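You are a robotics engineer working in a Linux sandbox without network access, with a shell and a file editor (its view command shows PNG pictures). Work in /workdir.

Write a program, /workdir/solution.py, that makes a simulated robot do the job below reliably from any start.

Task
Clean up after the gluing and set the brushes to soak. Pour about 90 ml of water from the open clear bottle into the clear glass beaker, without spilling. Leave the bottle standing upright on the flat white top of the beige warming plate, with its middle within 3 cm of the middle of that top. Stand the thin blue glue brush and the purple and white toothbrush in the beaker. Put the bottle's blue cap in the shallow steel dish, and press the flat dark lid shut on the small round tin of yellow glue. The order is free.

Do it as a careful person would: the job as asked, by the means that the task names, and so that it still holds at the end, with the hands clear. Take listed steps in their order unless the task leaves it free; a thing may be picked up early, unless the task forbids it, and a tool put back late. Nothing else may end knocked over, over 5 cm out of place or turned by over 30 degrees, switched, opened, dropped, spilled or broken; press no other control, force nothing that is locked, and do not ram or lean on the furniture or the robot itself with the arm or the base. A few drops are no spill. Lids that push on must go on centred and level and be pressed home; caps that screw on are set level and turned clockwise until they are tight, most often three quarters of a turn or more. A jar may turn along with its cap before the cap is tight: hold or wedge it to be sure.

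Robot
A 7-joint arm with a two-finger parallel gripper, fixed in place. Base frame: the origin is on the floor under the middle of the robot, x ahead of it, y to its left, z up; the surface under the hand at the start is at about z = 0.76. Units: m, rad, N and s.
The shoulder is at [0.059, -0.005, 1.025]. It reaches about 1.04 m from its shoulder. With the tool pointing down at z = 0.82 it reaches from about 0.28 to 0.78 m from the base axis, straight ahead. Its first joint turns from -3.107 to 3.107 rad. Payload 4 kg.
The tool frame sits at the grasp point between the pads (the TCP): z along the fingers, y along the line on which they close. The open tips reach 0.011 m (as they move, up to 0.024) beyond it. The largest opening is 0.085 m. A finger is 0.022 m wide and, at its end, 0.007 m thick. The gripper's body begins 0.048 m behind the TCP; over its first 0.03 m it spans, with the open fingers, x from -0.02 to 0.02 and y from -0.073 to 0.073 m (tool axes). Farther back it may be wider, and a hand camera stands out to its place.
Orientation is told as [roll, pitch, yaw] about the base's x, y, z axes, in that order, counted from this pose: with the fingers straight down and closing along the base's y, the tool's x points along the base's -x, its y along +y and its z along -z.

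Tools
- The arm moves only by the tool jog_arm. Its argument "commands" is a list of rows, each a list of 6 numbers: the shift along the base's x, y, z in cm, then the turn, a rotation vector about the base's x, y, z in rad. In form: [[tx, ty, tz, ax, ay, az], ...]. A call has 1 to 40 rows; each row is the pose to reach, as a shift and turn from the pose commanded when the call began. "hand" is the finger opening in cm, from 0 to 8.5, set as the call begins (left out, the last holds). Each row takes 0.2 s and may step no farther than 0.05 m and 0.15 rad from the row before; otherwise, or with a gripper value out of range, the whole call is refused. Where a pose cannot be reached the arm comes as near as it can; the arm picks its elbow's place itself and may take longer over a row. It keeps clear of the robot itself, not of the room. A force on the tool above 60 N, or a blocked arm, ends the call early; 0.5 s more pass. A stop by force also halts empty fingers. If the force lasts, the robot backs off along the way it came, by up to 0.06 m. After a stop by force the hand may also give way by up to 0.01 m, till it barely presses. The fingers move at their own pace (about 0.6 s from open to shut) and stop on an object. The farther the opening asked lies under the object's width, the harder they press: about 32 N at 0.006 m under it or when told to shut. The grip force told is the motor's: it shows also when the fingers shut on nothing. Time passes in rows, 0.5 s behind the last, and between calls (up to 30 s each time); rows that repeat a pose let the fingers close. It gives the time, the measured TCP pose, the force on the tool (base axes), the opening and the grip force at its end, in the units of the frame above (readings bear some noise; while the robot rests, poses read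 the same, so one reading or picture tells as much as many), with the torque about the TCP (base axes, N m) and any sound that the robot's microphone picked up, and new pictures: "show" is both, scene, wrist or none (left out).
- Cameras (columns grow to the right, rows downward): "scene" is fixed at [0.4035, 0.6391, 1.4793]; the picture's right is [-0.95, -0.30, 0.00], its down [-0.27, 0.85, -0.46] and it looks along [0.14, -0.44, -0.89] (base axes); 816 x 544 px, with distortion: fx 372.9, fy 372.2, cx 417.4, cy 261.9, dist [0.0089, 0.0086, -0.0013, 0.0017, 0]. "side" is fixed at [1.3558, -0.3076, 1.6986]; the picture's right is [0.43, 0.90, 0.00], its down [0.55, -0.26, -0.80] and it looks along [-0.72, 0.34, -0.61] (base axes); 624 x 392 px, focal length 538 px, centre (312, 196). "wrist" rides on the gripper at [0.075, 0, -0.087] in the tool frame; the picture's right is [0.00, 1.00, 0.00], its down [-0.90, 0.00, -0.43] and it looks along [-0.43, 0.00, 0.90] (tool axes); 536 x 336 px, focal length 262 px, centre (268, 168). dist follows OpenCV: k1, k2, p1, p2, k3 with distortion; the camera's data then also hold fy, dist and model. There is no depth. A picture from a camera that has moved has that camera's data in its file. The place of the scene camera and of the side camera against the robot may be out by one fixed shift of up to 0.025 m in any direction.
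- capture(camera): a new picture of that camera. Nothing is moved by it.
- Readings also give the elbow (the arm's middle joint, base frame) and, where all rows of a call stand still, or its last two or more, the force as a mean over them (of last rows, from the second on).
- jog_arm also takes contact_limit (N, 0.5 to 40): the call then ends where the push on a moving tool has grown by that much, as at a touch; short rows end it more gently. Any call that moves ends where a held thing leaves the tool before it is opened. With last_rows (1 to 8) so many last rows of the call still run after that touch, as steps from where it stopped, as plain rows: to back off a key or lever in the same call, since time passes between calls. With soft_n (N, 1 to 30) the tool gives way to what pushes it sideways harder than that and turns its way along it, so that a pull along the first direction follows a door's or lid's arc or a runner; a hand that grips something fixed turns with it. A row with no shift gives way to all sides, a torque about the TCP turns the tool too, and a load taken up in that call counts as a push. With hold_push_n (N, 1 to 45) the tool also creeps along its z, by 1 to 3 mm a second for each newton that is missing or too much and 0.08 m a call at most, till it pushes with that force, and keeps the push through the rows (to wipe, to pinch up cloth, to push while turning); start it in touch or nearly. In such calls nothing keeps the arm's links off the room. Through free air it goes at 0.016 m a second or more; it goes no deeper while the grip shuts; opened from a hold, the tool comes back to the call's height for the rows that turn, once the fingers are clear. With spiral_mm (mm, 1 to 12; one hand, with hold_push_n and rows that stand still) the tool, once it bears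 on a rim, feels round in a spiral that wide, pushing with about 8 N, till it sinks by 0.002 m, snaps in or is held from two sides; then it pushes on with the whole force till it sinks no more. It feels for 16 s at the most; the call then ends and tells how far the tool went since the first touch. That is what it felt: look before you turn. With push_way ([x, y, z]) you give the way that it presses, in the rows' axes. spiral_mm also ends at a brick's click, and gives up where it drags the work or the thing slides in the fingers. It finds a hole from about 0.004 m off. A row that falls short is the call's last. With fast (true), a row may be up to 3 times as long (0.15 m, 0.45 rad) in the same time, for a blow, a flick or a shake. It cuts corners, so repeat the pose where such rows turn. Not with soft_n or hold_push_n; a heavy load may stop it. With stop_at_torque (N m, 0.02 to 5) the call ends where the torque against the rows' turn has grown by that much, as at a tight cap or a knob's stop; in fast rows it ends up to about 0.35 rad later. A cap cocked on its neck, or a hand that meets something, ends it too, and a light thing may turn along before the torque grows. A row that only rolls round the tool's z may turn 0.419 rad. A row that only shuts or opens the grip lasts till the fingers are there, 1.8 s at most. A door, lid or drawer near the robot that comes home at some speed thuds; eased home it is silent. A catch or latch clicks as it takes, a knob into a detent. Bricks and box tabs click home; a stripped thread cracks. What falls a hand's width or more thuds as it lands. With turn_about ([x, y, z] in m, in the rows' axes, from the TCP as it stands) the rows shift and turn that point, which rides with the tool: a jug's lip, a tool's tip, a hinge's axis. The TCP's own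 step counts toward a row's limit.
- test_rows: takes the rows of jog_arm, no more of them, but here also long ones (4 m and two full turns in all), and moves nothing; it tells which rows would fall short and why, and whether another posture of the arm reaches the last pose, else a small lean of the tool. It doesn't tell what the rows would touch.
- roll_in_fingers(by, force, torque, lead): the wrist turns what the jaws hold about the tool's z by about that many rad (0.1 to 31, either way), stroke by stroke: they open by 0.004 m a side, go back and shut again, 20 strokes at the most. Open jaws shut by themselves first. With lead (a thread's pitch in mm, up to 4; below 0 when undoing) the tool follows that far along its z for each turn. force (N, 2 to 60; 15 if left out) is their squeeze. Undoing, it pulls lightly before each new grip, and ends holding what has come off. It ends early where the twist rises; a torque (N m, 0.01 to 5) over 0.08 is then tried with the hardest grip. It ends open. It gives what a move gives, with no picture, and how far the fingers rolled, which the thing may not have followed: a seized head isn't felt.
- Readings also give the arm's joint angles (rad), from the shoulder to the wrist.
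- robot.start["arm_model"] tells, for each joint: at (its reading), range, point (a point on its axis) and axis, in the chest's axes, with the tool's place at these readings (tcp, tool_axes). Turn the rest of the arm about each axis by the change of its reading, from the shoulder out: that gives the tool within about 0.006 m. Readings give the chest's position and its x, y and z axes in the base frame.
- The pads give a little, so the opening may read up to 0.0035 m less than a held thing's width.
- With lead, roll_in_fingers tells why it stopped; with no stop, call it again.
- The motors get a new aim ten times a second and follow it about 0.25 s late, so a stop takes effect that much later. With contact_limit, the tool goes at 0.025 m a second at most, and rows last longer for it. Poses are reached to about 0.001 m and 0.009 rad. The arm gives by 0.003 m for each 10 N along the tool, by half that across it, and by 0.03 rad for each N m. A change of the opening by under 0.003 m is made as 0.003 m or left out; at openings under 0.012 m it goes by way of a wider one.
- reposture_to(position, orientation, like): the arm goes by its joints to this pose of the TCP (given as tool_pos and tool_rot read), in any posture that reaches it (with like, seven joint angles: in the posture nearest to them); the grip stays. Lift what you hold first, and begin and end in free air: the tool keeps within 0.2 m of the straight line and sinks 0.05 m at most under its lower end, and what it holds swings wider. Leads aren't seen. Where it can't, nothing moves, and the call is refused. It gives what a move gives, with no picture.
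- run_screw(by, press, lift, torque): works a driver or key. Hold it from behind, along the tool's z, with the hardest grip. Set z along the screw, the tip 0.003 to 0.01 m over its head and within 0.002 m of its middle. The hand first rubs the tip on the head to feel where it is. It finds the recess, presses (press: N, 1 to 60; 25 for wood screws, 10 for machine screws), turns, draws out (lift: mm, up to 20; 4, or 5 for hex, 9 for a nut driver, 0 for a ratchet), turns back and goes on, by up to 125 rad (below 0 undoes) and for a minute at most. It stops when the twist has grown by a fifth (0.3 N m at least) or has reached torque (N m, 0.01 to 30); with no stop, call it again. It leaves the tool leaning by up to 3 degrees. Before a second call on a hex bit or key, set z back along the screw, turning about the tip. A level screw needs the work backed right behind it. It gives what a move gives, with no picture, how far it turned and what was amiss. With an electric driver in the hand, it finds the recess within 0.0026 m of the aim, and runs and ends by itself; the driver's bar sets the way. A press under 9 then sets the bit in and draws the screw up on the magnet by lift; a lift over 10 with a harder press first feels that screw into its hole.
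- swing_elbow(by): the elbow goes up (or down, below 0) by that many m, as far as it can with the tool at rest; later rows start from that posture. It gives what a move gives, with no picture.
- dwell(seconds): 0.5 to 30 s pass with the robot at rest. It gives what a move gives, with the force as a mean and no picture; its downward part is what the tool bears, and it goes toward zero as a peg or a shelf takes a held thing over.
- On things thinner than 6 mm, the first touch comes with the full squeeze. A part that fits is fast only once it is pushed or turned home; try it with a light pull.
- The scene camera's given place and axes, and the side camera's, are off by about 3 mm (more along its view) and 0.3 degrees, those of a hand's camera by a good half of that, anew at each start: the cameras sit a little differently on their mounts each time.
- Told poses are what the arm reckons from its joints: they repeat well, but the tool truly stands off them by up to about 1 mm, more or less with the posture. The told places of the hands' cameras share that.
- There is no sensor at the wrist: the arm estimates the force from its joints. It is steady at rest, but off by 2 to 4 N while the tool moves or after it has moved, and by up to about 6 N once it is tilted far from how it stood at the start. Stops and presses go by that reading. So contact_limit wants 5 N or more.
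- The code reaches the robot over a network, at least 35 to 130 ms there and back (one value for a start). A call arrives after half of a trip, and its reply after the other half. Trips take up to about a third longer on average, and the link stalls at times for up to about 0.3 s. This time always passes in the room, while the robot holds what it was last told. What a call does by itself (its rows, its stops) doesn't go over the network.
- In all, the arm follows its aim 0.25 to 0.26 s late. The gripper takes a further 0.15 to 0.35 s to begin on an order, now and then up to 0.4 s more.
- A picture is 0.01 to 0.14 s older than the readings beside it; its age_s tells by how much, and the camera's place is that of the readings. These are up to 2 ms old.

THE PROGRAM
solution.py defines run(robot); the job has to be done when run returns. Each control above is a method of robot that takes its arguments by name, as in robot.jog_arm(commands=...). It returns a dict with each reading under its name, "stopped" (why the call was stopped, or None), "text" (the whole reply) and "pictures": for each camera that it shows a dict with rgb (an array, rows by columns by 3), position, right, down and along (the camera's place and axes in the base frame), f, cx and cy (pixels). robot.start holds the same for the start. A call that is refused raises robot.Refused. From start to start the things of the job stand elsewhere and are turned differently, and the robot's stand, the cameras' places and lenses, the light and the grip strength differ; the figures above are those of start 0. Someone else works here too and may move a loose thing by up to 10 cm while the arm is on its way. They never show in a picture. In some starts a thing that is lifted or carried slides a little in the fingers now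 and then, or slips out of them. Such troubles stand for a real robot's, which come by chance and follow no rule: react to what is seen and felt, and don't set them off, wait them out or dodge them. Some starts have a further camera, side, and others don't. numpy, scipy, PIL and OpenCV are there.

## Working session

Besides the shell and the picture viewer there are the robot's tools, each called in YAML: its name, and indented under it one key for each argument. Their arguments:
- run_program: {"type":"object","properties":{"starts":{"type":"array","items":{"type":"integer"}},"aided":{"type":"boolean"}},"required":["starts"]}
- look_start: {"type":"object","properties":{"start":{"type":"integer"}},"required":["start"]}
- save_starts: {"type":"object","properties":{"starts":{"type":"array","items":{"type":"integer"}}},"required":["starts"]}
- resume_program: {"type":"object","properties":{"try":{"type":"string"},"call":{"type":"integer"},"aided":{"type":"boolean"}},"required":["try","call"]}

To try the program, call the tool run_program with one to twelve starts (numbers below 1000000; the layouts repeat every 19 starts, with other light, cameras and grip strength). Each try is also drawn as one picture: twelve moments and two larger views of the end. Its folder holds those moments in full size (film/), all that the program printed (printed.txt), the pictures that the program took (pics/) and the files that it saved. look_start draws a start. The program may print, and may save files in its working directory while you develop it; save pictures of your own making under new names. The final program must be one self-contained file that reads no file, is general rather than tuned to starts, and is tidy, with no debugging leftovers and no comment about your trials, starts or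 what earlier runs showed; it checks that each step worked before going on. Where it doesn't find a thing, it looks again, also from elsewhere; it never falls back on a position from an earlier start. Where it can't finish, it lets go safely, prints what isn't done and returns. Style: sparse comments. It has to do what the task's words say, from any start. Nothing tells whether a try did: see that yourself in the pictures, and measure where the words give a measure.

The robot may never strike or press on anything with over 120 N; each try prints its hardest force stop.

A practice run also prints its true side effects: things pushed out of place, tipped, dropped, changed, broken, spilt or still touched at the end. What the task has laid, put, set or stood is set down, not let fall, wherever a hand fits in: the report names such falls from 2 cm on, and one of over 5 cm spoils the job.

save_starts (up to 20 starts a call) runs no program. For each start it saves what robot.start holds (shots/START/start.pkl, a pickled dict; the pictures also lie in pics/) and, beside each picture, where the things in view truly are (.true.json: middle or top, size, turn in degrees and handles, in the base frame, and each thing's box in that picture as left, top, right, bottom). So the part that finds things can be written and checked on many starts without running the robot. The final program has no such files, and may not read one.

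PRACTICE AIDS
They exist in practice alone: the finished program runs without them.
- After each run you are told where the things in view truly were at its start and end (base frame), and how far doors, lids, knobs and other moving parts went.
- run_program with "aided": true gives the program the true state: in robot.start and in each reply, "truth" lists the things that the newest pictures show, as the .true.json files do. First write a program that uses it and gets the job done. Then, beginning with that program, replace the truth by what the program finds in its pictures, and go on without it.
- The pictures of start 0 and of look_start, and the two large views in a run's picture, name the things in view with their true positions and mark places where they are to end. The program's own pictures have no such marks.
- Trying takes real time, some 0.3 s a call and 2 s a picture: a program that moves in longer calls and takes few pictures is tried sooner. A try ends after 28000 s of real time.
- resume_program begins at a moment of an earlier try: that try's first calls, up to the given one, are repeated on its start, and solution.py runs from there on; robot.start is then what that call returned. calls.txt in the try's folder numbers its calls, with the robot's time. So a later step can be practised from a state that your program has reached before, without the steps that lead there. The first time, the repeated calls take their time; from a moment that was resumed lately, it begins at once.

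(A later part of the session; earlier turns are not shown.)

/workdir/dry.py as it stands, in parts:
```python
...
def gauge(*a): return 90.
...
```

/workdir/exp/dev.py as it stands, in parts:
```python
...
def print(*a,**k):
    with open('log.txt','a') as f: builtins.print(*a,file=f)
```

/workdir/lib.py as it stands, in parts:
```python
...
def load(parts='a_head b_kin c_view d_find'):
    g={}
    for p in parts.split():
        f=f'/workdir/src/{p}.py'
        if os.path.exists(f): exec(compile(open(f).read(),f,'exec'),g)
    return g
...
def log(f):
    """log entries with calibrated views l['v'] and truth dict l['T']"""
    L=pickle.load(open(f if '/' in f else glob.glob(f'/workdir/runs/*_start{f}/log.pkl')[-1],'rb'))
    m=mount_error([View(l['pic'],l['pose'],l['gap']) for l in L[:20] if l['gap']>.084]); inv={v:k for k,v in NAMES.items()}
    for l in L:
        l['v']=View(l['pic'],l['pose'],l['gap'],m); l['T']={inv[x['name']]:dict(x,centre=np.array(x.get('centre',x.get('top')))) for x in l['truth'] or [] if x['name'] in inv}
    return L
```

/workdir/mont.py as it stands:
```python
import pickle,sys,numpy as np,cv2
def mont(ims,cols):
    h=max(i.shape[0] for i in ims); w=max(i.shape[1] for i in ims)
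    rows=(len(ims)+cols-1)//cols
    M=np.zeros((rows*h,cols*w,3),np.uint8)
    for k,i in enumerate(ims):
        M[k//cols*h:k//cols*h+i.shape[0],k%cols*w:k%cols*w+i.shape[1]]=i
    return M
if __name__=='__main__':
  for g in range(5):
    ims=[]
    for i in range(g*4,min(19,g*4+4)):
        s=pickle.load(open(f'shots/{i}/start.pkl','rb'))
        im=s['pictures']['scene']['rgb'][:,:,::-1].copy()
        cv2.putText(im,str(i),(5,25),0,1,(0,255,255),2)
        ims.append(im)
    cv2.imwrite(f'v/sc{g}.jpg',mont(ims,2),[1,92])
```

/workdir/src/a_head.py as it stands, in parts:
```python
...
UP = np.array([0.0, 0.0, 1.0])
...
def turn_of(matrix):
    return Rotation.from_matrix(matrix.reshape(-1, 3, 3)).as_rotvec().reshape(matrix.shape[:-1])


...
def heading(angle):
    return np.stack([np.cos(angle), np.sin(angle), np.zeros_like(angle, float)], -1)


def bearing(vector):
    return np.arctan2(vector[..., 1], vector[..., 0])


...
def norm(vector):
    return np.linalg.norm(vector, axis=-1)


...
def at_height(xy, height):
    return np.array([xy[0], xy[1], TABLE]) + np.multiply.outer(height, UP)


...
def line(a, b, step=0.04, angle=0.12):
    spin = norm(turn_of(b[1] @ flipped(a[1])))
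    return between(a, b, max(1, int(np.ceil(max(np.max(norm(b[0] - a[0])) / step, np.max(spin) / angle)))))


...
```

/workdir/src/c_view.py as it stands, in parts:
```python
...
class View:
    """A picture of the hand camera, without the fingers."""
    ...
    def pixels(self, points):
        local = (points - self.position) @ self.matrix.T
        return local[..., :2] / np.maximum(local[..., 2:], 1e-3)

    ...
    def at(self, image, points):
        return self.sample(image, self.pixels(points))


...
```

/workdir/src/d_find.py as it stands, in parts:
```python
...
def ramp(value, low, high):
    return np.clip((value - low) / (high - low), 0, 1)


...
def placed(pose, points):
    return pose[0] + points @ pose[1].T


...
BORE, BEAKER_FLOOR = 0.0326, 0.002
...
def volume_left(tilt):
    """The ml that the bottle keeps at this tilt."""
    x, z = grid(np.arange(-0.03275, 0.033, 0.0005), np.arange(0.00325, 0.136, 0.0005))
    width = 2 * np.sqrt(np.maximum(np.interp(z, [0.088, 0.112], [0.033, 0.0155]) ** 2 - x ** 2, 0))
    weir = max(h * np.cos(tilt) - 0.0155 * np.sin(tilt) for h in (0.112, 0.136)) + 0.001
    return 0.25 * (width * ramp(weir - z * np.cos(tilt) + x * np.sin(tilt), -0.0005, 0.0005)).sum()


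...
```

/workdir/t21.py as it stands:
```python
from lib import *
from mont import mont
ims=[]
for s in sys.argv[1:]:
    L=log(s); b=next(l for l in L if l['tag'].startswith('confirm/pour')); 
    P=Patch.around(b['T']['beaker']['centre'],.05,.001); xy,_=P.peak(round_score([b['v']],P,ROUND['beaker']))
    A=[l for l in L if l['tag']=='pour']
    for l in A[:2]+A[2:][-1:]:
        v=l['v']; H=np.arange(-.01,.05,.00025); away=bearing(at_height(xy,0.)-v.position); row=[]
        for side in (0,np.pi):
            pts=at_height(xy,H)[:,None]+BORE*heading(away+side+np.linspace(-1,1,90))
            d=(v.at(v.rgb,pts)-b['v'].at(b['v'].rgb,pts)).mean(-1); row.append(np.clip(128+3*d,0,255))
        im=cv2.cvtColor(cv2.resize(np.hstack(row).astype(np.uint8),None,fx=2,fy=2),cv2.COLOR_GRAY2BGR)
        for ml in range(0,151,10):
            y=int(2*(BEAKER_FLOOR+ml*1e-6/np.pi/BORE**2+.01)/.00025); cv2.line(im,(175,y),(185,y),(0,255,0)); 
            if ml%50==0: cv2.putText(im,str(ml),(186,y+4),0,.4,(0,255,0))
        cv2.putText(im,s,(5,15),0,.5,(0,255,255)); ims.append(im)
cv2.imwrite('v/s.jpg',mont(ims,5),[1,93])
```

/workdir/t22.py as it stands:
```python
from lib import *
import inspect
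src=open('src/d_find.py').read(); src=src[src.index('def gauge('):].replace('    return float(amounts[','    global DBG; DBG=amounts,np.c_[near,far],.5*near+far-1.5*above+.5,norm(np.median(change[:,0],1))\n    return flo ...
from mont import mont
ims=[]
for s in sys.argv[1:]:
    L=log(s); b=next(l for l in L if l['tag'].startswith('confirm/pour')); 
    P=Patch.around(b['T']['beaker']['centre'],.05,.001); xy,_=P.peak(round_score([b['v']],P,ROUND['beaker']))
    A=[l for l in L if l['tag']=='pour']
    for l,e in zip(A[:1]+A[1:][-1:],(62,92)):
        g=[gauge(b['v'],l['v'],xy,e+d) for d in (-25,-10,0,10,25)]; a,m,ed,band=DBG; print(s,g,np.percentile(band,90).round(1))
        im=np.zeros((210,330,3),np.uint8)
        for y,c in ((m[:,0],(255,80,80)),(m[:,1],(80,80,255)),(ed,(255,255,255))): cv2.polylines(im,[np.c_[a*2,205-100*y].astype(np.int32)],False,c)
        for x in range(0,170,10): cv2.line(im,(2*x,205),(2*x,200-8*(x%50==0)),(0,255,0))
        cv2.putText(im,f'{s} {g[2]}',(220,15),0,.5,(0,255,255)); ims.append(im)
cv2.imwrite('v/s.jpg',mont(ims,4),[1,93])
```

View /workdir/v/s.jpg

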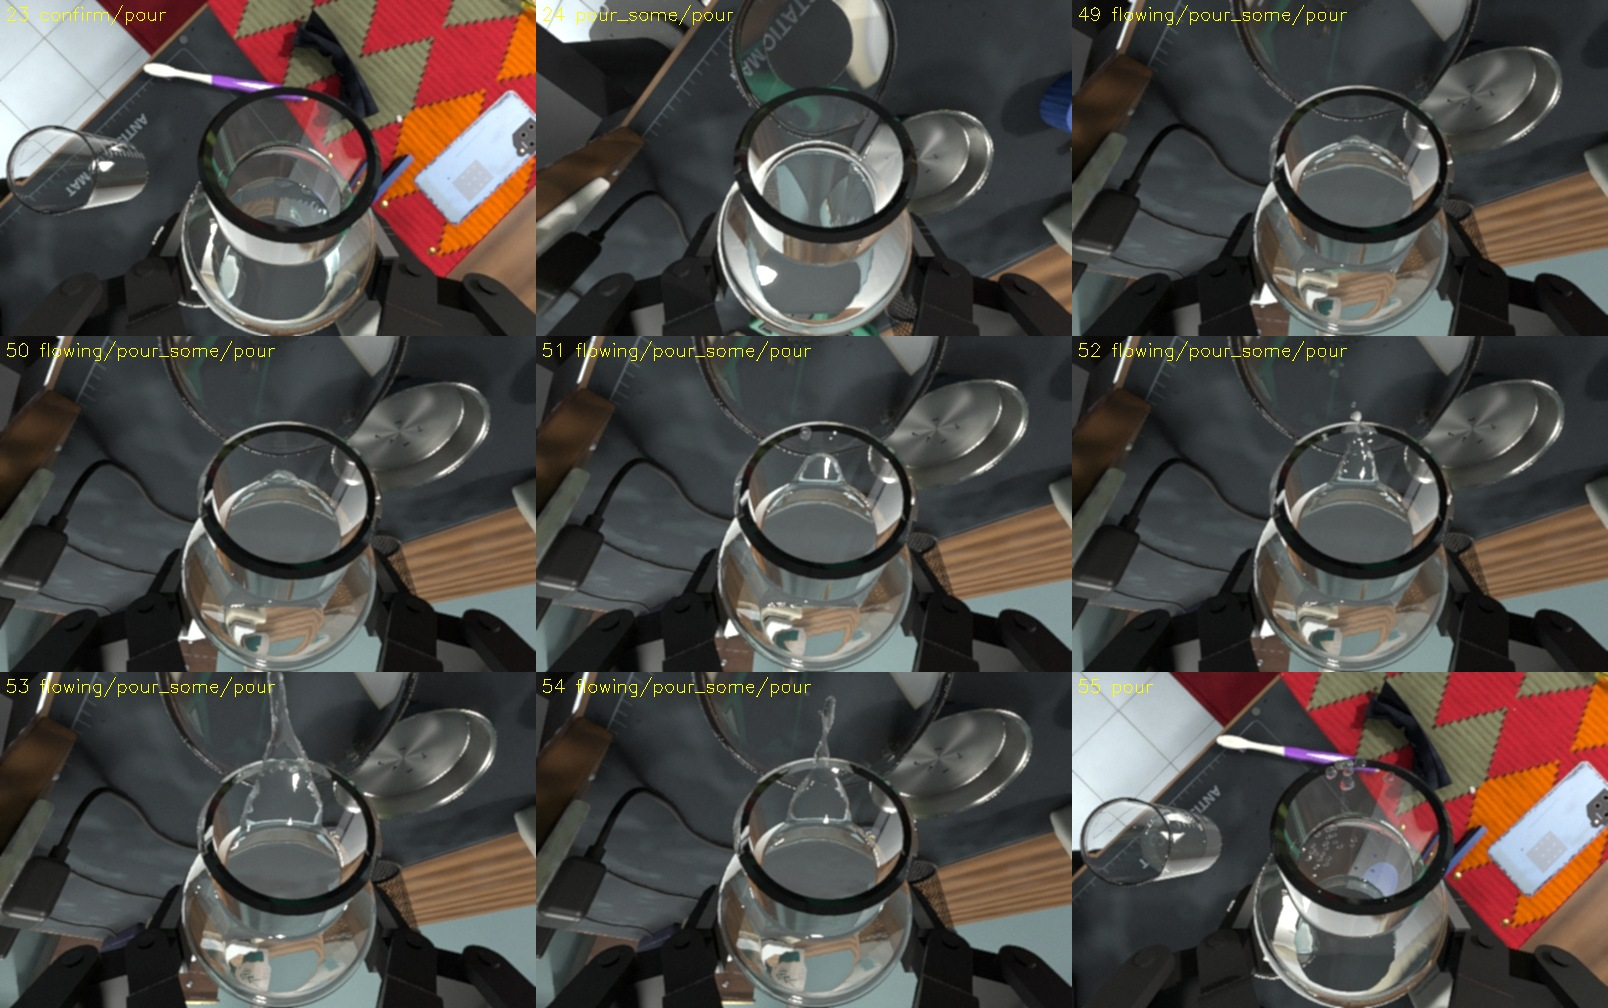

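```bash
cd /workdir && cat > t40.py <<'E'
from lib import *
for s in sys.argv[1:]:
    L=log(s); out=[]
    for i,l in enumerate(L):
        if l['load']=='bottle' and 'bottle' in l['T']:
            t=l['T']['bottle']
            if not out: print({k:v for k,v in t.items() if k not in('box',)})
            c=(t['centre']-l['pose'][0])@l['pose'][1]*1000
            h=l['held']; mouth=placed(h,.136*UP)*1000; ax=h[1][:,2]
            out.append(f"{i}:c({c[0]:.1f},{c[2]:.1f}) m({mouth[0]:.1f},{mouth[2]:.1f}) a{np.degrees(np.arctan2(ax[0],-ax[2])):.1f}")
    print(s,' | '.join(out[:4]+out[4:][::4]+out[-3:]))
E
python3 t40.py 138 119 123 127
```

```text
{'name': 'rinse bottle', 'centre': array([0.263, 0.294, 1.069]), 'size': [0.07, 0.07, 0.136], 'yaw': 58.0, 'tilt': 0, 'foot_top_z': [1.001, 1.137]}
138 22:c(0.8,3.0) m(56.1,-38.7) a55.0 | 23:c(1.4,1.3) m(55.2,-37.6) a55.0 | 24:c(1.3,1.2) m(55.4,-37.7) a54.4 | 25:c(1.5,1.4) m(55.5,-37.6) a54.7 | 26:c(1.5,1.4) m(55.5,-37.6) a54.7 | 30:c(1.4,0.7) m(55.8,-37.9) a54.9 | 34:c(1.4,0.4) m(55.6,-38.0) a54.9 | 38:c(1.3,0.6) m(55.9,-37.9) a54.9 | 42:c(1.6,0.6) m(55.8,-37.7) a54.8 | 46:c(0.9,0.9) m(55.6,-37.9) a56.4 | 50:c(1.7,0.7) m(55.6,-37.8) a56.3 | 54:c(1.4,1.2) m(55.6,-37.8) a55.9 | 54:c(1.4,1.2) m(55.6,-37.8) a55.9 | 55:c(1.8,1.1) m(54.8,-36.4) a52.2 | 56:c(0.7,2.1) m(54.8,-36.4) a52.2
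{'name': 'rinse bottle', 'centre': array([0.259, 0.294, 1.069]), 'size': [0.07, 0.07, 0.136], 'yaw': 61.0, 'tilt': 0, 'foot_top_z': [1.001, 1.137]}
119 30:c(-0.5,1.2) m(55.4,-38.8) a55.0 | 31:c(-2.0,2.3) m(55.4,-38.3) a55.1 | 32:c(-2.2,2.8) m(51.6,-40.0) a51.6 | 33:c(-1.4,3.3) m(51.9,-39.8) a51.9 | 34:c(-1.4,3.3) m(51.9,-39.8) a51.9 | 38:c(-1.9,2.8) m(52.3,-40.3) a52.0 | 42:c(-1.5,2.9) m(52.0,-40.4) a51.9 | 46:c(-1.2,5.9) m(49.4,-41.4) a48.6 | 50:c(-1.5,5.6) m(50.0,-41.5) a50.5 | 54:c(-1.0,5.9) m(49.9,-41.4) a48.3 | 58:c(-1.2,5.1) m(49.9,-41.6) a48.2 | 58:c(-1.2,5.1) m(49.9,-41.6) a48.2 | 59:c(-3.1,7.2) m(50.0,-41.6) a48.7 | 60:c(-2.6,6.7) m(50.0,-41.6) a48.7
{'name': 'rinse bottle', 'centre': array([0.326, 0.061, 1.069]), 'size': [0.07, 0.07, 0.136], 'yaw': -61.0, 'tilt': 29, 'foot_top_z': [0.992, 1.146]}
123 22:c(1.1,1.4) m(55.9,-38.9) a55.0 | 23:c(1.8,2.2) m(56.8,-38.5) a55.6 | 24:c(1.8,1.3) m(57.1,-38.3) a55.1 | 25:c(1.7,1.2) m(57.3,-38.1) a55.2 | 26:c(1.7,1.2) m(57.3,-38.1) a55.2 | 30:c(1.5,1.6) m(57.5,-38.5) a55.0 | 34:c(1.8,1.9) m(57.3,-38.4) a55.1 | 38:c(2.0,1.6) m(57.4,-38.5) a55.1 | 42:c(2.0,1.7) m(57.3,-38.5) a55.0 | 46:c(2.1,1.5) m(57.4,-38.2) a55.3 | 50:c(2.3,1.2) m(57.2,-38.3) a54.6 | 54:c(1.9,1.8) m(57.2,-38.3) a54.9 | 58:c(1.4,2.0) m(57.5,-38.3) a55.0 | 56:c(2.2,1.3) m(56.9,-38.0) a54.9 | 57:c(2.3,1.4) m(57.5,-38.3) a55.0 | 58:c(1.4,2.0) m(57.5,-38.3) a55.0
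{'name': 'rinse bottle', 'centre': array([0.294, 0.208, 1.07 ]), 'size': [0.07, 0.07, 0.136], 'yaw': 52.0, 'tilt': 28, 'foot_top_z': [0.987, 1.154]}
127 22:c(-0.1,0.5) m(55.8,-38.7) a54.9 | 23:c(0.8,0.3) m(56.0,-39.4) a54.6 | 24:c(0.2,0.4) m(55.8,-39.2) a54.9 | 25:c(0.1,0.3) m(56.0,-39.3) a55.1 | 26:c(0.1,0.3) m(56.0,-39.3) a55.1 | 30:c(0.1,0.4) m(55.8,-39.3) a54.9 | 34:c(0.9,0.2) m(55.9,-39.4) a54.9 | 38:c(0.4,-0.0) m(56.2,-39.5) a54.9 | 42:c(0.4,0.1) m(55.9,-39.7) a54.9 | 46:c(0.6,-0.1) m(55.8,-39.7) a55.0 | 50:c(0.6,-0.2) m(55.7,-39.3) a54.8 | 50:c(0.6,-0.2) m(55.7,-39.3) a54.8 | 51:c(0.6,-0.0) m(56.0,-39.7) a54.9 | 52:c(1.0,0.2) m(56.0,-39.7) a54.9
```

```bash
cd /workdir && cat > t41.py <<'E'
from lib import *
import re
for r,s in [(14,s) for s in (114,116,117,118,120,121)]+[(16,s) for s in (123,126,127,128,129,130,131,132,134,138)]:
    L=pickle.load(open(f'runs/0{r}_start{s}/log.pkl','rb')); t=open(f'runs/0{r}_start{s}/log.txt').read()
    lines=[l for l in t.split('\n') if re.match(r'  tilt|   gauge|   stirring',l)]
    out=[]; last=None; st=[]
    for k,l in enumerate(lines):
        w=l.split()
        if w[0]=='stirring': st.append((float(lines[k-1].split()[2]),float(w[2]),int(w[1])))
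        if w[0]=='gauge':
            i=int(w[1]); cmd=float(lines[k-2].split()[2]); ax=L[i]['held'][1][:,2]; a=np.degrees(np.arctan2(ax[0],-ax[2]))
            tw=np.cos(np.arctan2(L[i]['held'][1][1,0],L[i]['held'][1][1,1]))
            true=cmd+(55-a); v=volume_left(np.radians(true)); out.append(f"cmd {cmd} a {a:.1f} true {true:.1f} G {w[2]} sum {float(w[2])+v:.0f}")
    o=[]
    for cmd,sv,i in st[-2:]:
        ax=L[i]['held'][1][:,2]; a=np.degrees(np.arctan2(ax[0],-ax[2])); o.append(f"{cmd+55-a:.1f}({volume_left(np.radians(cmd+55-a)):.0f}):{sv}")
    print(s,' '.join(o),'||',' | '.join(out))
E
python3 t41.py
```

```text
114 86.0(111):2.1 87.5(96):17.9 || cmd 92.0 a 51.7 true 95.3 G 72.5 sum 117 | cmd 94.3 a 52.1 true 97.2 G 84.0 sum 120
116 81.4(155):1.4 83.3(136):16.1 || cmd 89.6 a 55.1 true 89.5 G 61.5 sum 140 | cmd 93.6 a 54.9 true 93.7 G 92.0 sum 145
117 84.1(129):8.8 85.3(117):30.9 || cmd 94.8 a 55.1 true 94.7 G 93.5 sum 142
118 86.9(102):1.4 89.0(83):54.0 || cmd 89.6 a 49.7 true 94.9 G 71.0 sum 118 | cmd 91.9 a 48.9 true 98.0 G 83.5 sum 115
120 83.9(130):8.3 85.5(115):41.1 || cmd 94.8 a 55.1 true 94.7 G 83.0 sum 131 | cmd 95.2 a 55.0 true 95.2 G 85.5 sum 131
121 84.0(130):2.3 85.7(113):54.6 || cmd 94.8 a 53.4 true 96.4 G 78.0 sum 117 | cmd 96.2 a 54.9 true 96.3 G 80.5 sum 120 | cmd 97.1 a 54.9 true 97.2 G 84.5 sum 120
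123 81.9(150):1.6 84.6(124):85.7 || cmd 92.0 a 51.6 true 95.4 G 77.0 sum 121 | cmd 94.2 a 54.8 true 94.4 G 76.0 sum 126 | cmd 96.8 a 54.8 true 97.0 G 85.0 sum 122 | cmd 97.7 a 55.0 true 97.7 G 89.5 sum 123
126 82.6(143):7.5 87.9(93):26.8 || cmd 92.0 a 53.4 true 93.6 G 94.0 sum 148
127 81.1(158):2.4 82.7(143):16.8 || cmd 89.6 a 54.9 true 89.7 G 61.0 sum 138 | cmd 94.4 a 54.9 true 94.5 G 97.0 sum 146
128 82.5(144):2.2 83.9(131):17.1 || cmd 92.0 a 55.5 true 91.5 G 67.5 sum 133 | cmd 96.1 a 55.5 true 95.6 G 94.0 sum 137
129 81.3(156):1.2 82.9(140):40.6 || cmd 89.6 a 54.8 true 89.8 G 70.0 sum 146 | cmd 92.7 a 54.0 true 93.7 G 92.0 sum 145
130 84.0(130):8.7 86.0(111):32.9 || cmd 94.8 a 54.8 true 95.0 G 98.5 sum 145
131 82.4(145):1.2 84.0(130):22.1 || cmd 92.0 a 55.1 true 91.9 G 62.0 sum 125 | cmd 97.2 a 55.0 true 97.2 G 95.0 sum 131
132 80.8(161):4.6 84.3(127):43.6 || cmd 92.0 a 55.4 true 91.6 G 61.5 sum 126 | cmd 97.3 a 56.1 true 96.2 G 87.5 sum 128
134 82.6(144):2.8 83.9(130):29.5 || cmd 92.0 a 55.2 true 91.8 G 89.0 sum 153
138 84.1(129):7.2 86.5(106):14.8 || cmd 97.9 a 52.2 true 100.7 G 115.5 sum 138
```

```bash
cd /workdir && python3 t21.py 134 130 117 126 138 120 131 127 && cp v/s.jpg v/a.jpg && python3 t22.py 134 130 117 126 138 120 131 127
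```

```text
134 [89.5, 89.5, 89.0, 89.0, 89.5] 201.4
130 [38.0, 38.5, 98.5, 98.5, 98.5] 101.5
117 [93.5, 93.5, 93.5, 93.5, 93.5] 37.1
126 [94.5, 94.5, 94.5, 94.0, 94.5] 34.6
138 [115.5, 115.5, 115.5, 115.0, 115.0] 45.7
120 [83.0, 83.0, 83.0, 83.0, 83.5] 24.6
120 [85.0, 85.5, 85.5, 86.0, 85.5] 23.8
131 [61.5, 61.5, 62.0, 62.5, 62.5] 31.8
131 [96.0, 96.0, 96.0, 96.5, 96.5] 35.6
127 [60.5, 60.5, 60.5, 61.0, 61.0] 261.1
127 [97.0, 97.0, 97.0, 97.5, 97.5] 263.3
```

View /workdir/v/a.jpg

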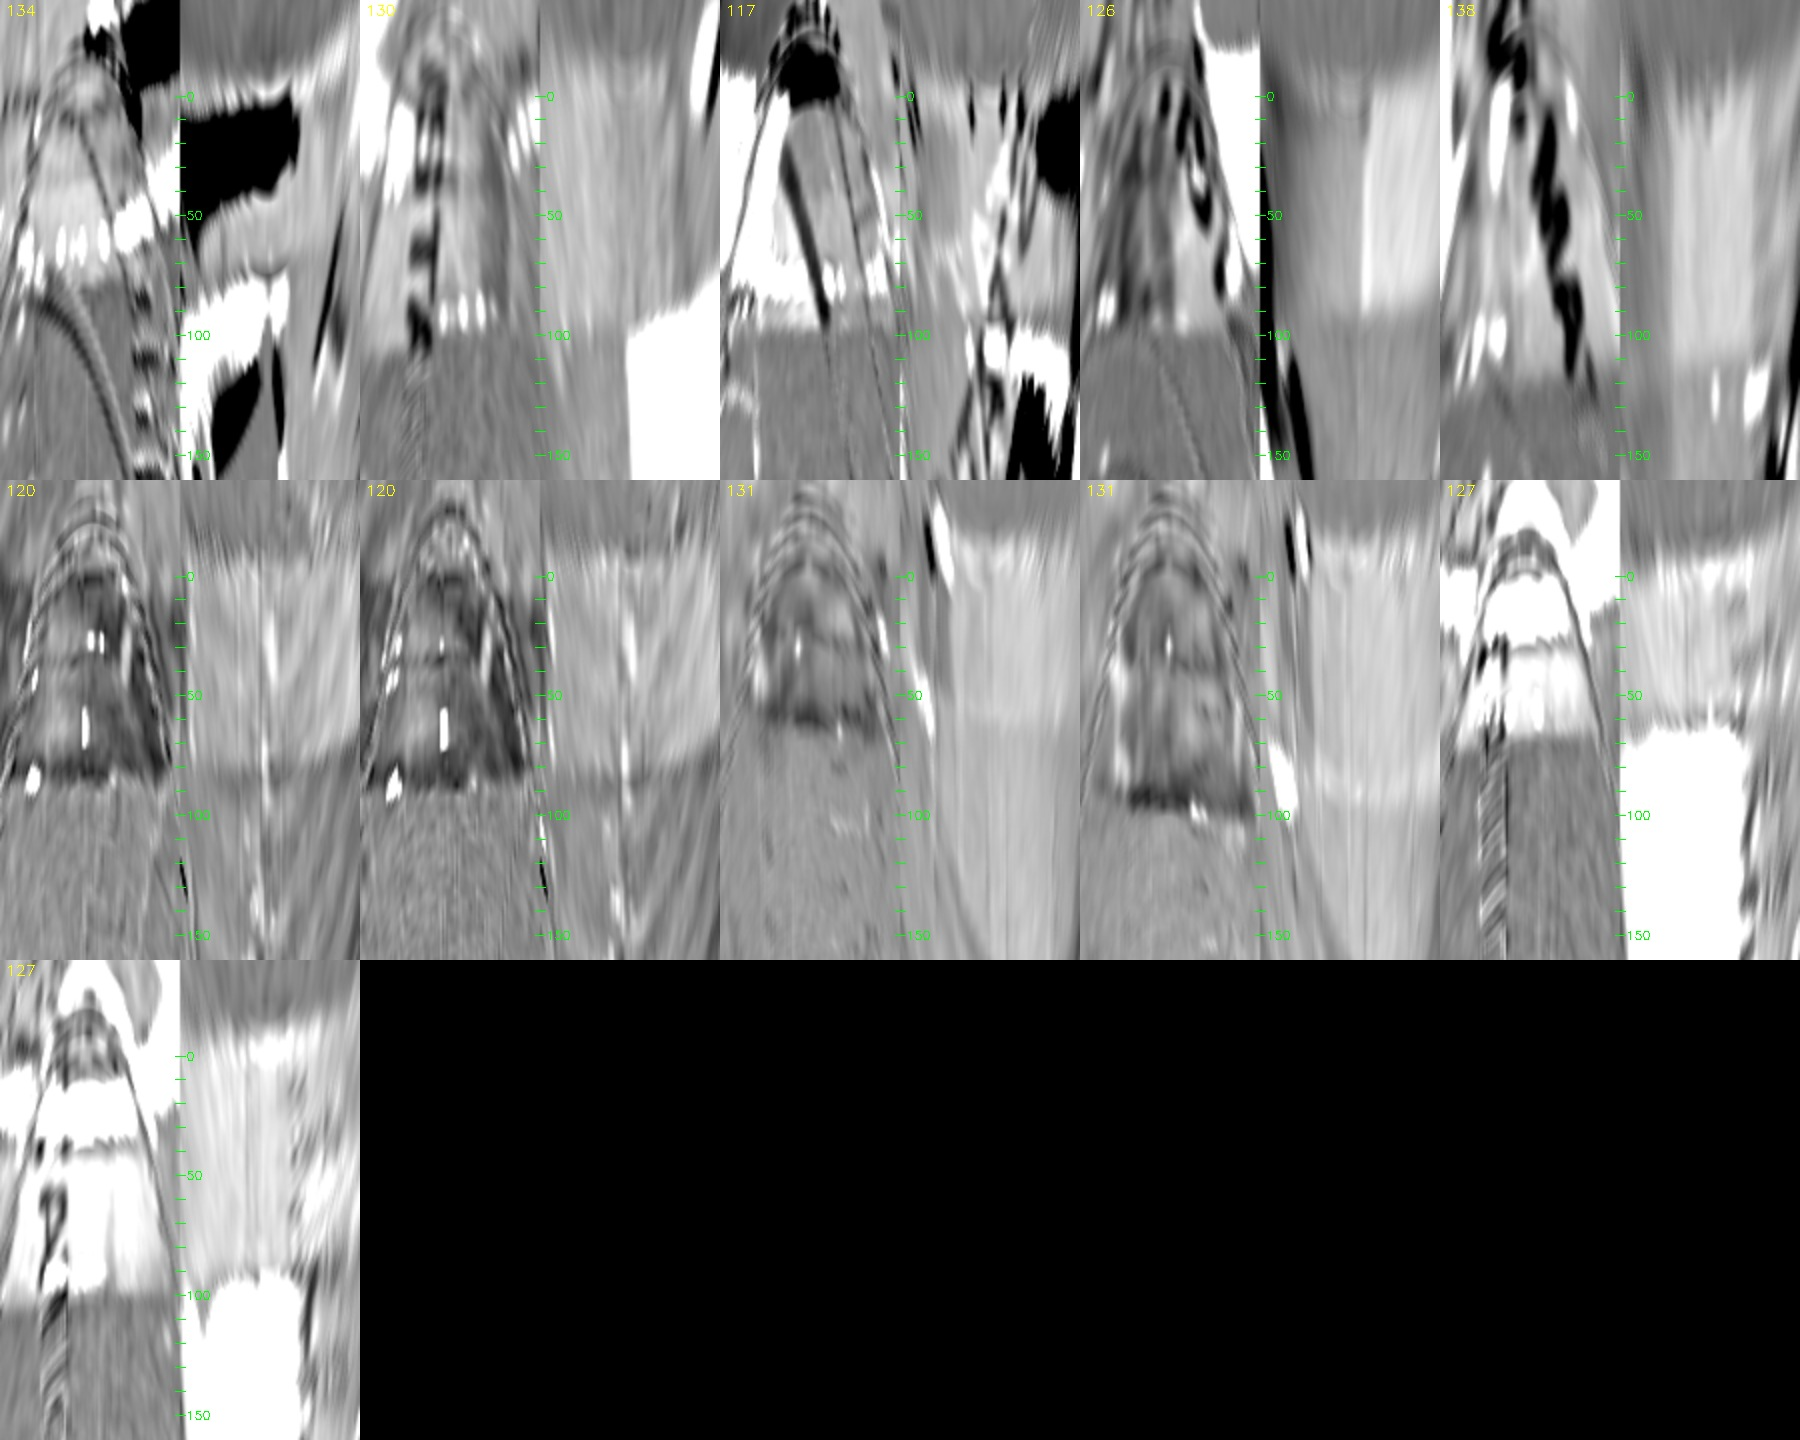

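View /workdir/v/s.jpg

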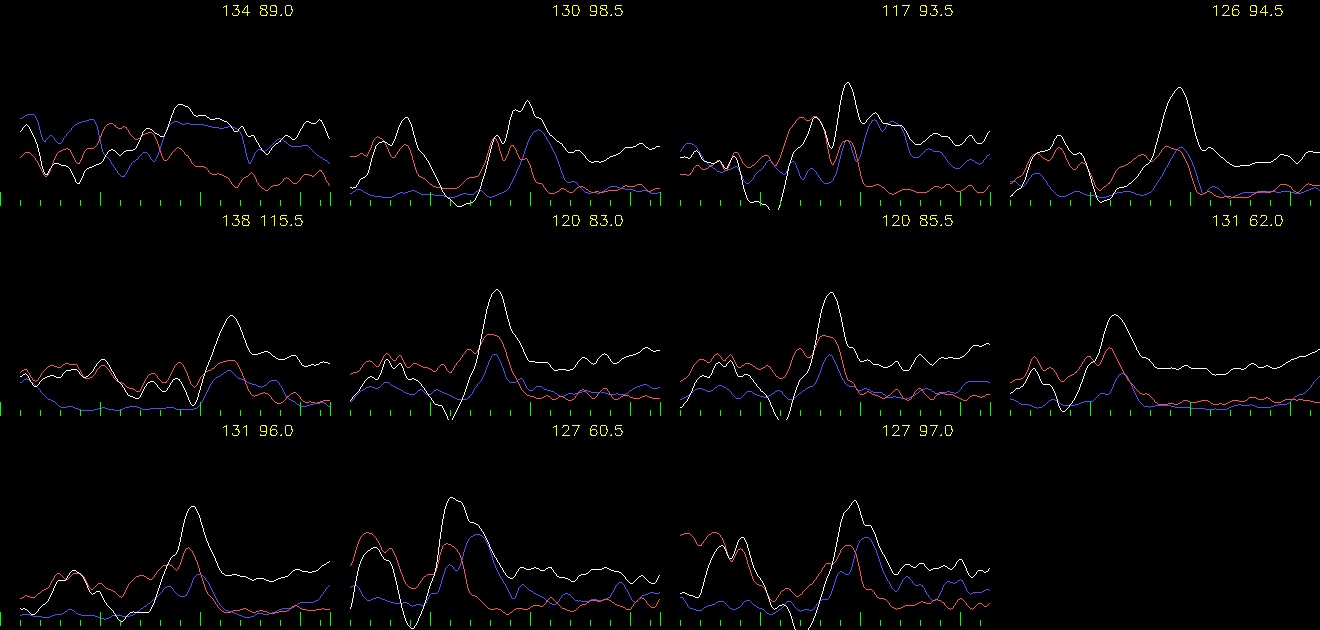

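```bash
cd /workdir && cat > t42.py <<'E'
from lib import *
from mont import mont
ims=[]
for s in sys.argv[1:]:
    L=log(s); b=next(l for l in L if l['tag'].startswith('confirm/pour')); a=[l for l in L if l['tag']=='pour'][0]
    c=b['v'].pixels(at_height(b['T']['beaker']['centre'],.04)).astype(int)
    print(s,(a['pose'][0]-b['pose'][0]).round(4),turn_of(a['pose'][1]@b['pose'][1].T).round(4),a['T']['beaker']['centre'],b['T']['beaker']['centre'],a['v'].position-at_height(b['T']['beaker']['centre'],0.))
    x0=int(np.clip(c[0]-90,0,536-180)); y0=int(np.clip(c[1]-70,0,336-140))
    d=np.clip(128+3*(a['v'].rgb-b['v'].rgb),0,255)
    for im in (b['v'].rgb,a['v'].rgb,d): ims.append(cv2.resize(im[y0:y0+140,x0:x0+180,::-1].astype(np.uint8),None,fx=3,fy=3,interpolation=cv2.INTER_CUBIC))
cv2.imwrite('v/s.jpg',mont(ims,3),[1,93])
E
python3 t42.py 134 130 117
```

```text
134 [-0.0001 -0.0003 -0.0003] [-0.0044  0.0037 -0.0017] [0.381 0.263 0.807] [0.381 0.263 0.807] [0.15345528 0.0910484  0.30069258]
130 [ 0.0001 -0.0003  0.0008] [-0.0016  0.0058 -0.004 ] [0.223 0.408 0.807] [0.223 0.408 0.807] [-0.04859638  0.16524554  0.30044132]
117 [ 0.0006 -0.0002 -0.0003] [ 0.0052 -0.0024 -0.0037] [0.269 0.289 0.807] [0.269 0.289 0.807] [0.12621066 0.12107374 0.30334058]
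```

View /workdir/v/s.jpg

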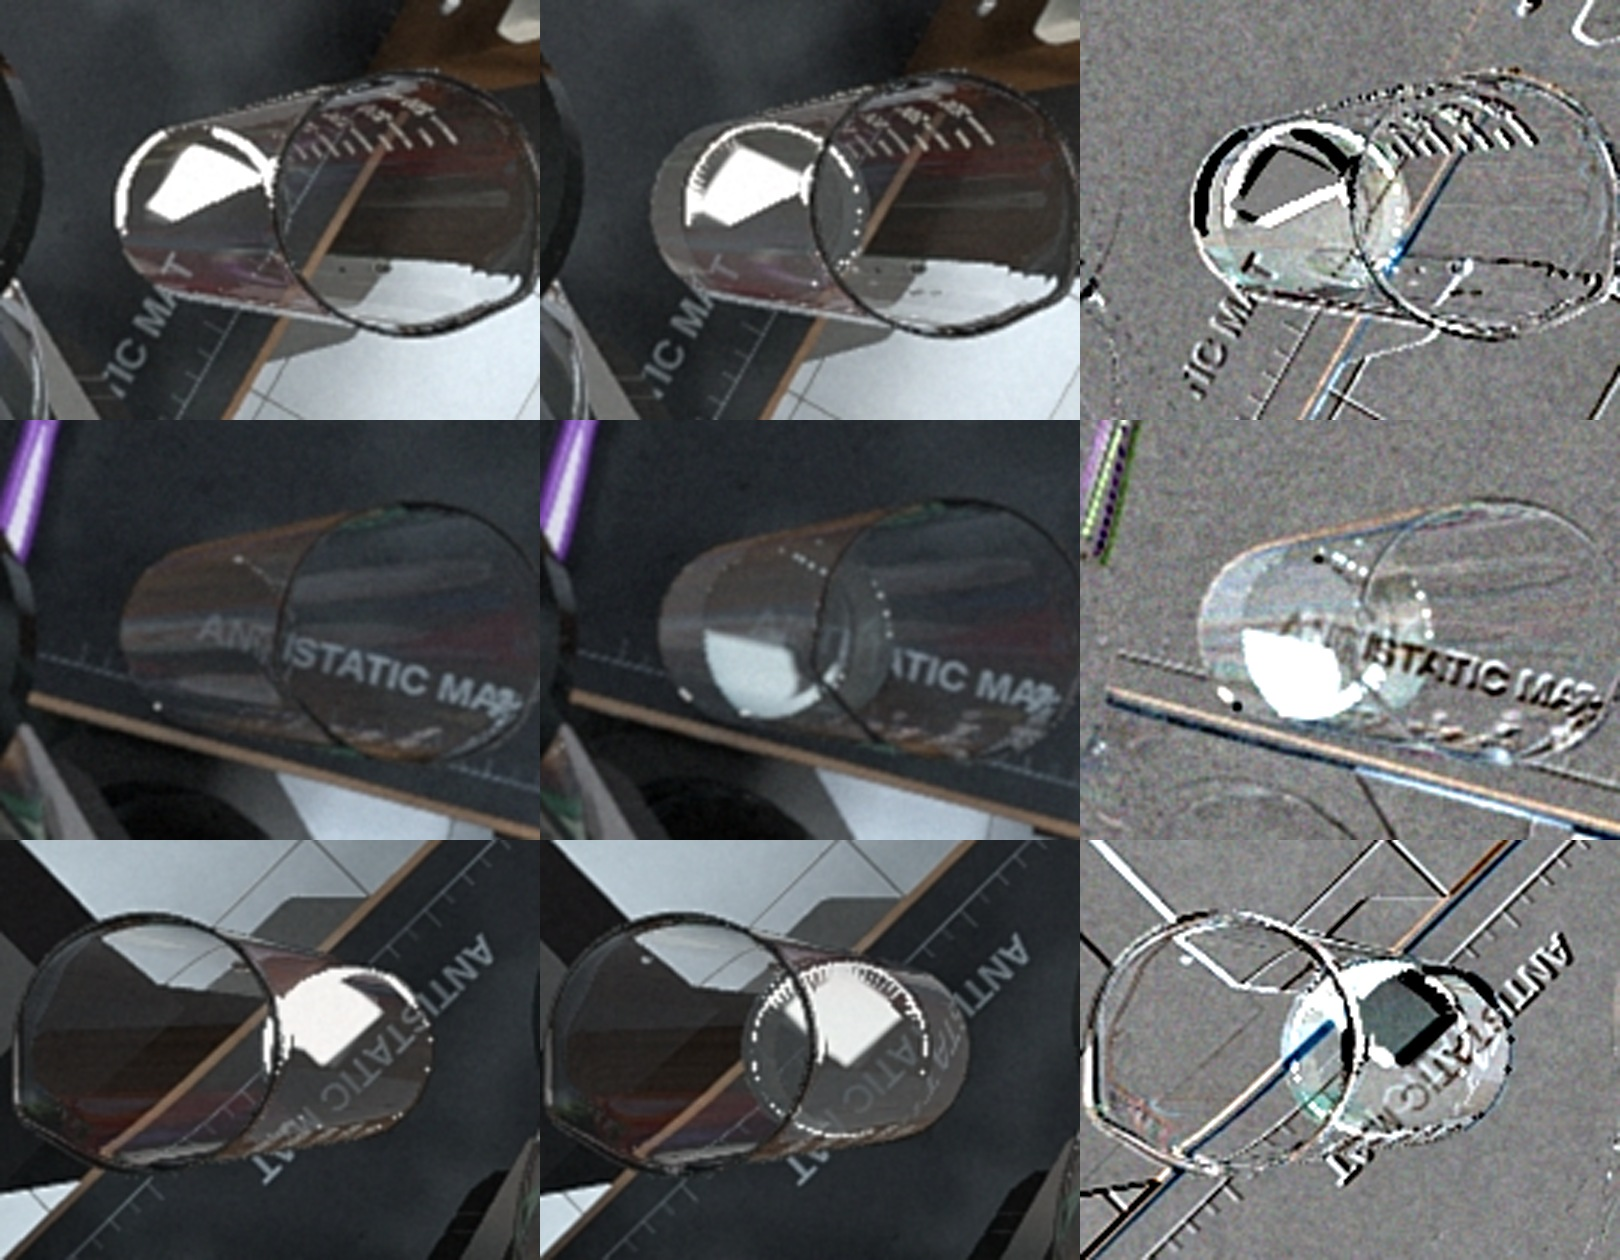

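```bash
cd /workdir && cat > t43.py <<'E'
from lib import *
import re
D=[]
for f in sorted(glob.glob('runs/01[2-9]_start*/log.pkl')+glob.glob('runs/0[2-9]?_start*/log.pkl')):
    try: L=log(f)
    except Exception as e: continue
    B=[l for l in L if l['tag'].startswith('confirm/pour')]; A=[l for l in L if l['tag']=='pour']
    if not B or not A: continue
    for k,a in enumerate(A):
        b=[l for l in B if l['t']<=a['t']][-1] if 't' in a else B[0]
        xy=np.array(a['spots']['beaker'][0]) if 'spots' in a else None
        if xy is None: continue
        D.append((f[5:8]+':'+f.split('start')[1].split('/')[0]+f'.{k}',b['v'].shot,a['v'].shot,a['v'].position-a['pic']['position'],b['v'].position-b['pic']['position'],xy,a['T'].get('beaker',{}).get('centre')))
pickle.dump(D,open('gauge.pkl','wb')); print(len(D)); print([(d[0],(1000*(d[5]-d[6][:2])).round(1).tolist()) for d in D if d[0].endswith('.0')])
E
python3 t43.py
```

```text
42
[('012:102.0', [3.7, -1.5]), ('012:107.0', [3.4, 3.7]), ('012:95.0', [-0.2, 1.7]), ('012:96.0', [1.9, -3.1]), ('014:114.0', [1.3, -0.1]), ('014:116.0', [2.7, 1.9]), ('014:117.0', [1.9, 3.9]), ('014:118.0', [1.7, -1.2]), ('014:119.0', [-0.7, -0.4]), ('014:120.0', [-0.9, -2.9]), ('014:121.0', [-1.1, -1.6]), ('016:123.0', [-1.9, 0.5]), ('016:126.0', [3.2, 1.8]), ('016:127.0', [-1.1, -1.4]), ('016:128.0', [-0.7, 3.2]), ('016:129.0', [1.9, 2.3]), ('016:130.0', [0.6, -1.0]), ('016:131.0', [-0.4, -0.8]), ('016:132.0', [0.8, 1.7]), ('016:134.0', [3.9, -1.1]), ('016:138.0', [-0.1, -1.4])]
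```

```bash
cd /workdir && cat > t44.py <<'E'
from lib import *
from mont import mont
D=pickle.load(open('gauge.pkl','rb'))
def mk(shot,d):
    v=View(*shot); v.position=v.position+d; return v
def gauge2(before,after,xy,expected,dbg=False):
    amounts=np.arange(0.0,170.0,0.5)
    angles=bearing(at_height(xy,0.0)-after.position)+np.add.outer([np.pi,0.0],np.linspace(-0.9,0.9,61))
    points=at_height(xy,BEAKER_FLOOR+amounts*1e-6/(np.pi*BORE**2))[:,None,None]+(BORE+0.0007)*heading(angles)
    gain=np.median((after.rgb+5)/(before.rgb+5),(0,1))
    old=gain*before.rgb.copy(); old=old.astype(np.float32)
    change=after.at(after.rgb,points)-before.at(old,points)
    rough=cv2.morphologyEx(old,cv2.MORPH_GRADIENT,np.ones((3,3)))
    doubt=before.at(cv2.GaussianBlur(norm(rough),(0,0),1.0),points)
    size=norm(ndimage.gaussian_filter(change,(1,0,1.5,0),mode='nearest'))
    trust=1/(1+(doubt/40)**2)
    steps=norm(ndimage.gaussian_filter(change,(3,0,4,0),order=(1,0,0,0),mode='nearest'))
    edge=ndimage.gaussian_filter1d((trust*(steps/(steps+0.8))).sum(-1)/(trust.sum(-1)+3),3,0)
    wet=(trust*(ramp(size-0.15*doubt,4,14)-0.5)).sum(-1)/(trust.sum(-1)+3)
    region=np.cumsum(wet[:,1])*0.5/10
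    sc=region-region.max()+0.5*edge[:,0]+0.5*edge[:,1]
    if dbg: return amounts,edge,wet,sc,change,trust
    return amounts[np.argmax(sc)],amounts[np.argmax(region)]
if __name__=='__main__':
    ims=[]
    for name,b,a,da,db,xy,T in D:
        b,a=mk(b,db),mk(a,da); e=68 if name.endswith('.0') else 90
        g=gauge(b,a,xy,e); g2=gauge2(b,a,xy,e); print(name,g,g2,'***'*(abs(g-g2[0])>3))
        if abs(g-g2[0])>3:
            am,edge,wet,sc,change,trust=gauge2(b,a,xy,e,True)
            im=np.zeros((210,340,3),np.uint8)
            for y,c in ((edge[:,0],(255,80,80)),(edge[:,1],(80,80,255)),(wet[:,1]+.5,(0,255,0)),(sc+1,(255,255,255))): cv2.polylines(im,[np.c_[am*2,205-100*y].astype(np.int32)],False,c)
            for x in range(0,170,10): cv2.line(im,(2*x,205),(2*x,200-8*(x%50==0)),(0,255,0))
            cv2.putText(im,f'{name} {g} {g2[0]}',(120,15),0,.5,(0,255,255))
            u=np.clip(128+3*change.reshape(340,122,3).transpose(1,0,2),0,255).astype(np.uint8)[...,::-1]
            ims.append(np.vstack([im,u]))
    if ims: cv2.imwrite('v/s.jpg',mont(ims,4),[1,93])
E
python3 t44.py | paste - - -
```

```text
Traceback (most recent call last):
  File "/workdir/t44.py", line 28, in <module>
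    g=gauge(b,a,xy,e); g2=gauge2(b,a,xy,e); print(name,g,g2,'***'*(abs(g-g2[0])>3))
                                                            ~~~~~^^~~~~~~~~~~~~~~~
TypeError: can't multiply sequence by non-int of type 'numpy.bool'
```

View /workdir/v/s.jpg

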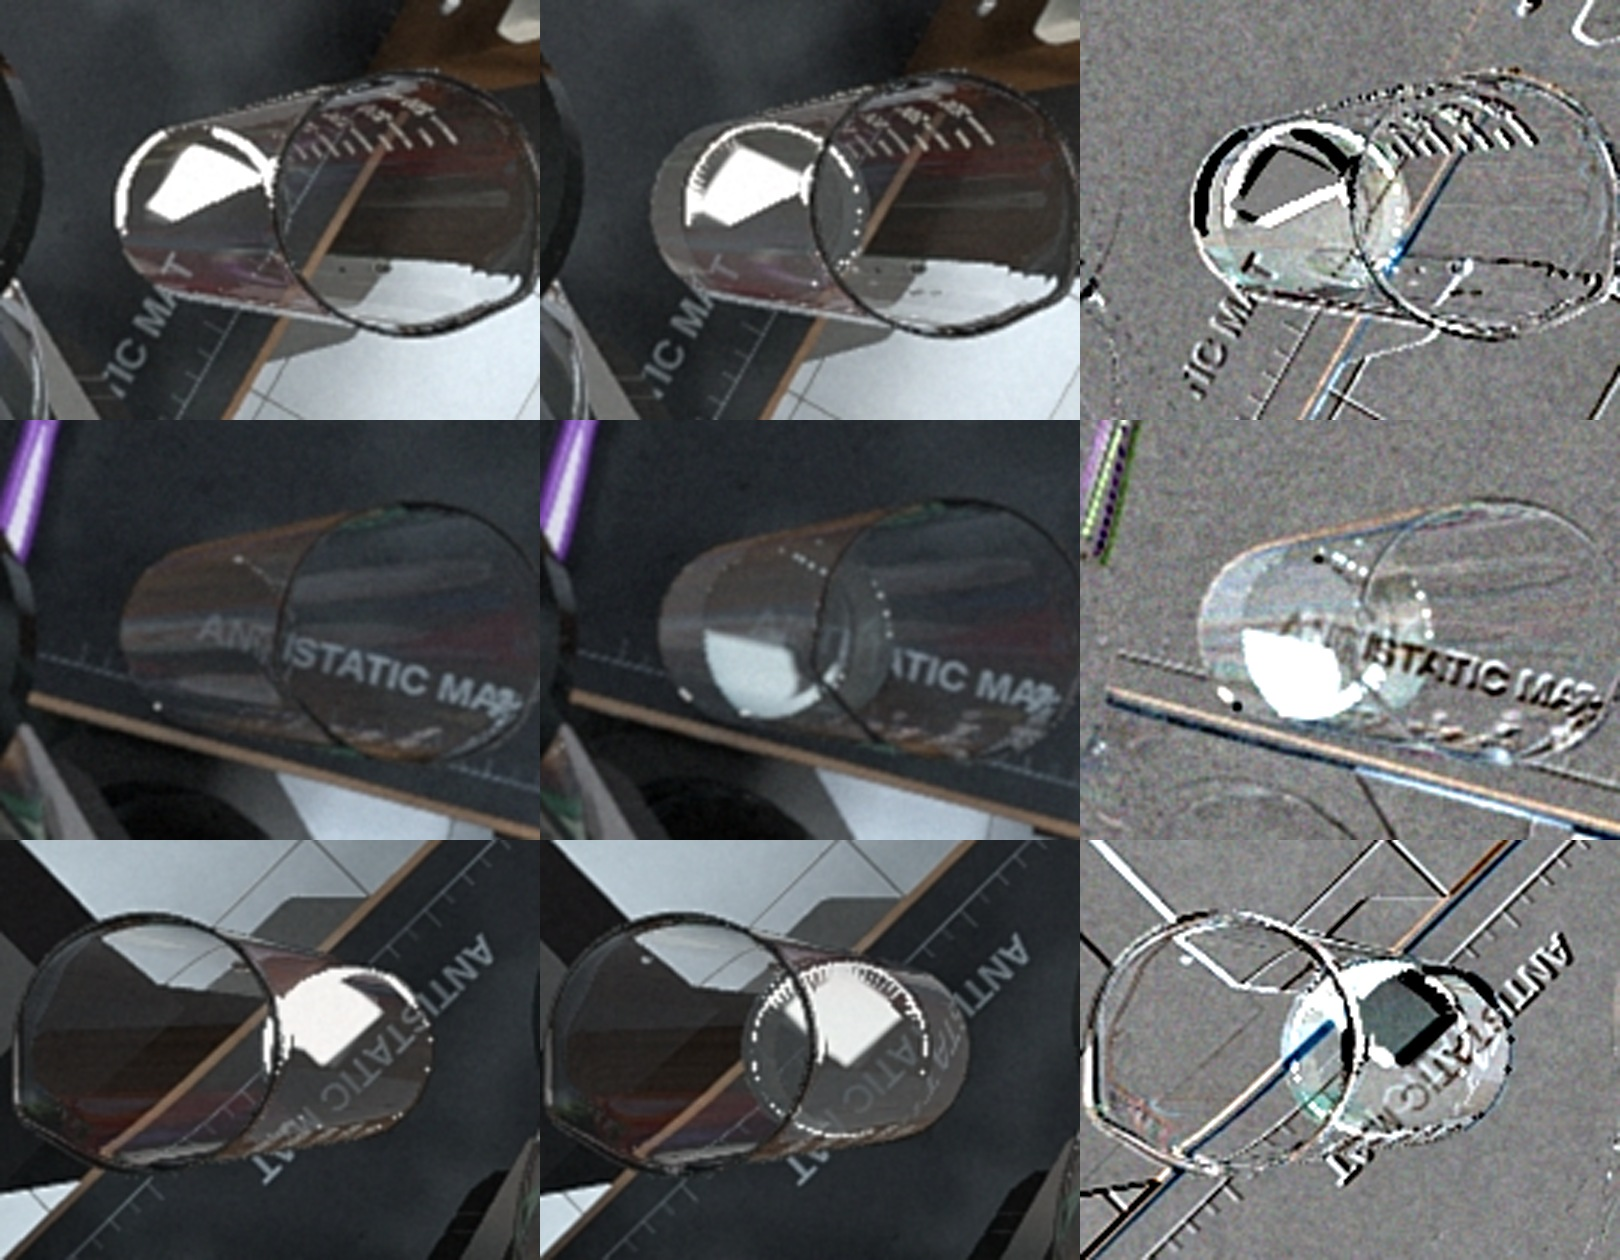

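```bash
cd /workdir && sed -i "s/print(name,g,g2,'\*\*\*'\*(abs(g-g2\[0\])>3))/print(name,g,*g2,'***'*int(abs(g-g2[0])>3))/" t44.py && python3 t44.py | paste - - -
```

```text
012:102.0 75.0 76.5 77.0 	012:102.1 112.5 115.0 115.0 	012:107.0 77.0 77.5 78.5 
012:107.1 118.0 118.0 118.0 	012:95.0 56.5 56.0 56.5 	012:95.1 104.0 104.0 104.5 
012:96.0 51.5 45.5 45.0 ***	012:96.1 80.0 48.5 46.5 ***	012:96.2 80.0 46.0 45.5 ***
012:96.3 95.0 94.5 94.0 	014:114.0 72.5 70.5 70.0 	014:114.1 84.0 80.5 80.5 ***
014:116.0 61.5 61.0 61.5 	014:116.1 92.0 92.0 92.5 	014:117.0 93.5 94.0 94.0 
014:118.0 70.5 58.5 58.5 ***	014:118.1 88.5 83.5 84.0 ***	014:119.0 67.0 67.5 68.0 
014:119.1 84.0 84.0 84.0 	014:120.0 83.0 84.0 85.0 	014:120.1 85.5 86.5 87.5 
014:121.0 77.5 80.0 81.0 	014:121.1 80.5 82.0 83.0 	014:121.2 84.5 87.0 87.5 
016:123.0 77.0 77.0 77.0 	016:123.1 76.0 76.0 76.0 	016:123.2 85.0 85.0 85.5 
016:123.3 89.5 90.5 91.0 	016:126.0 94.0 93.5 93.0 	016:127.0 61.0 63.5 63.5 
016:127.1 97.0 96.5 96.5 	016:128.0 67.5 67.0 67.0 	016:128.1 94.5 93.5 93.5 
016:129.0 70.0 70.0 70.5 	016:129.1 92.0 92.5 93.0 	016:130.0 98.5 96.0 95.5 
016:131.0 62.0 63.0 63.0 	016:131.1 95.0 96.5 97.0 	016:132.0 61.5 60.0 60.5 
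016:132.1 87.5 87.5 88.5 	016:134.0 89.0 73.0 73.5 ***	016:138.0 115.5 114.5 114.5 
```

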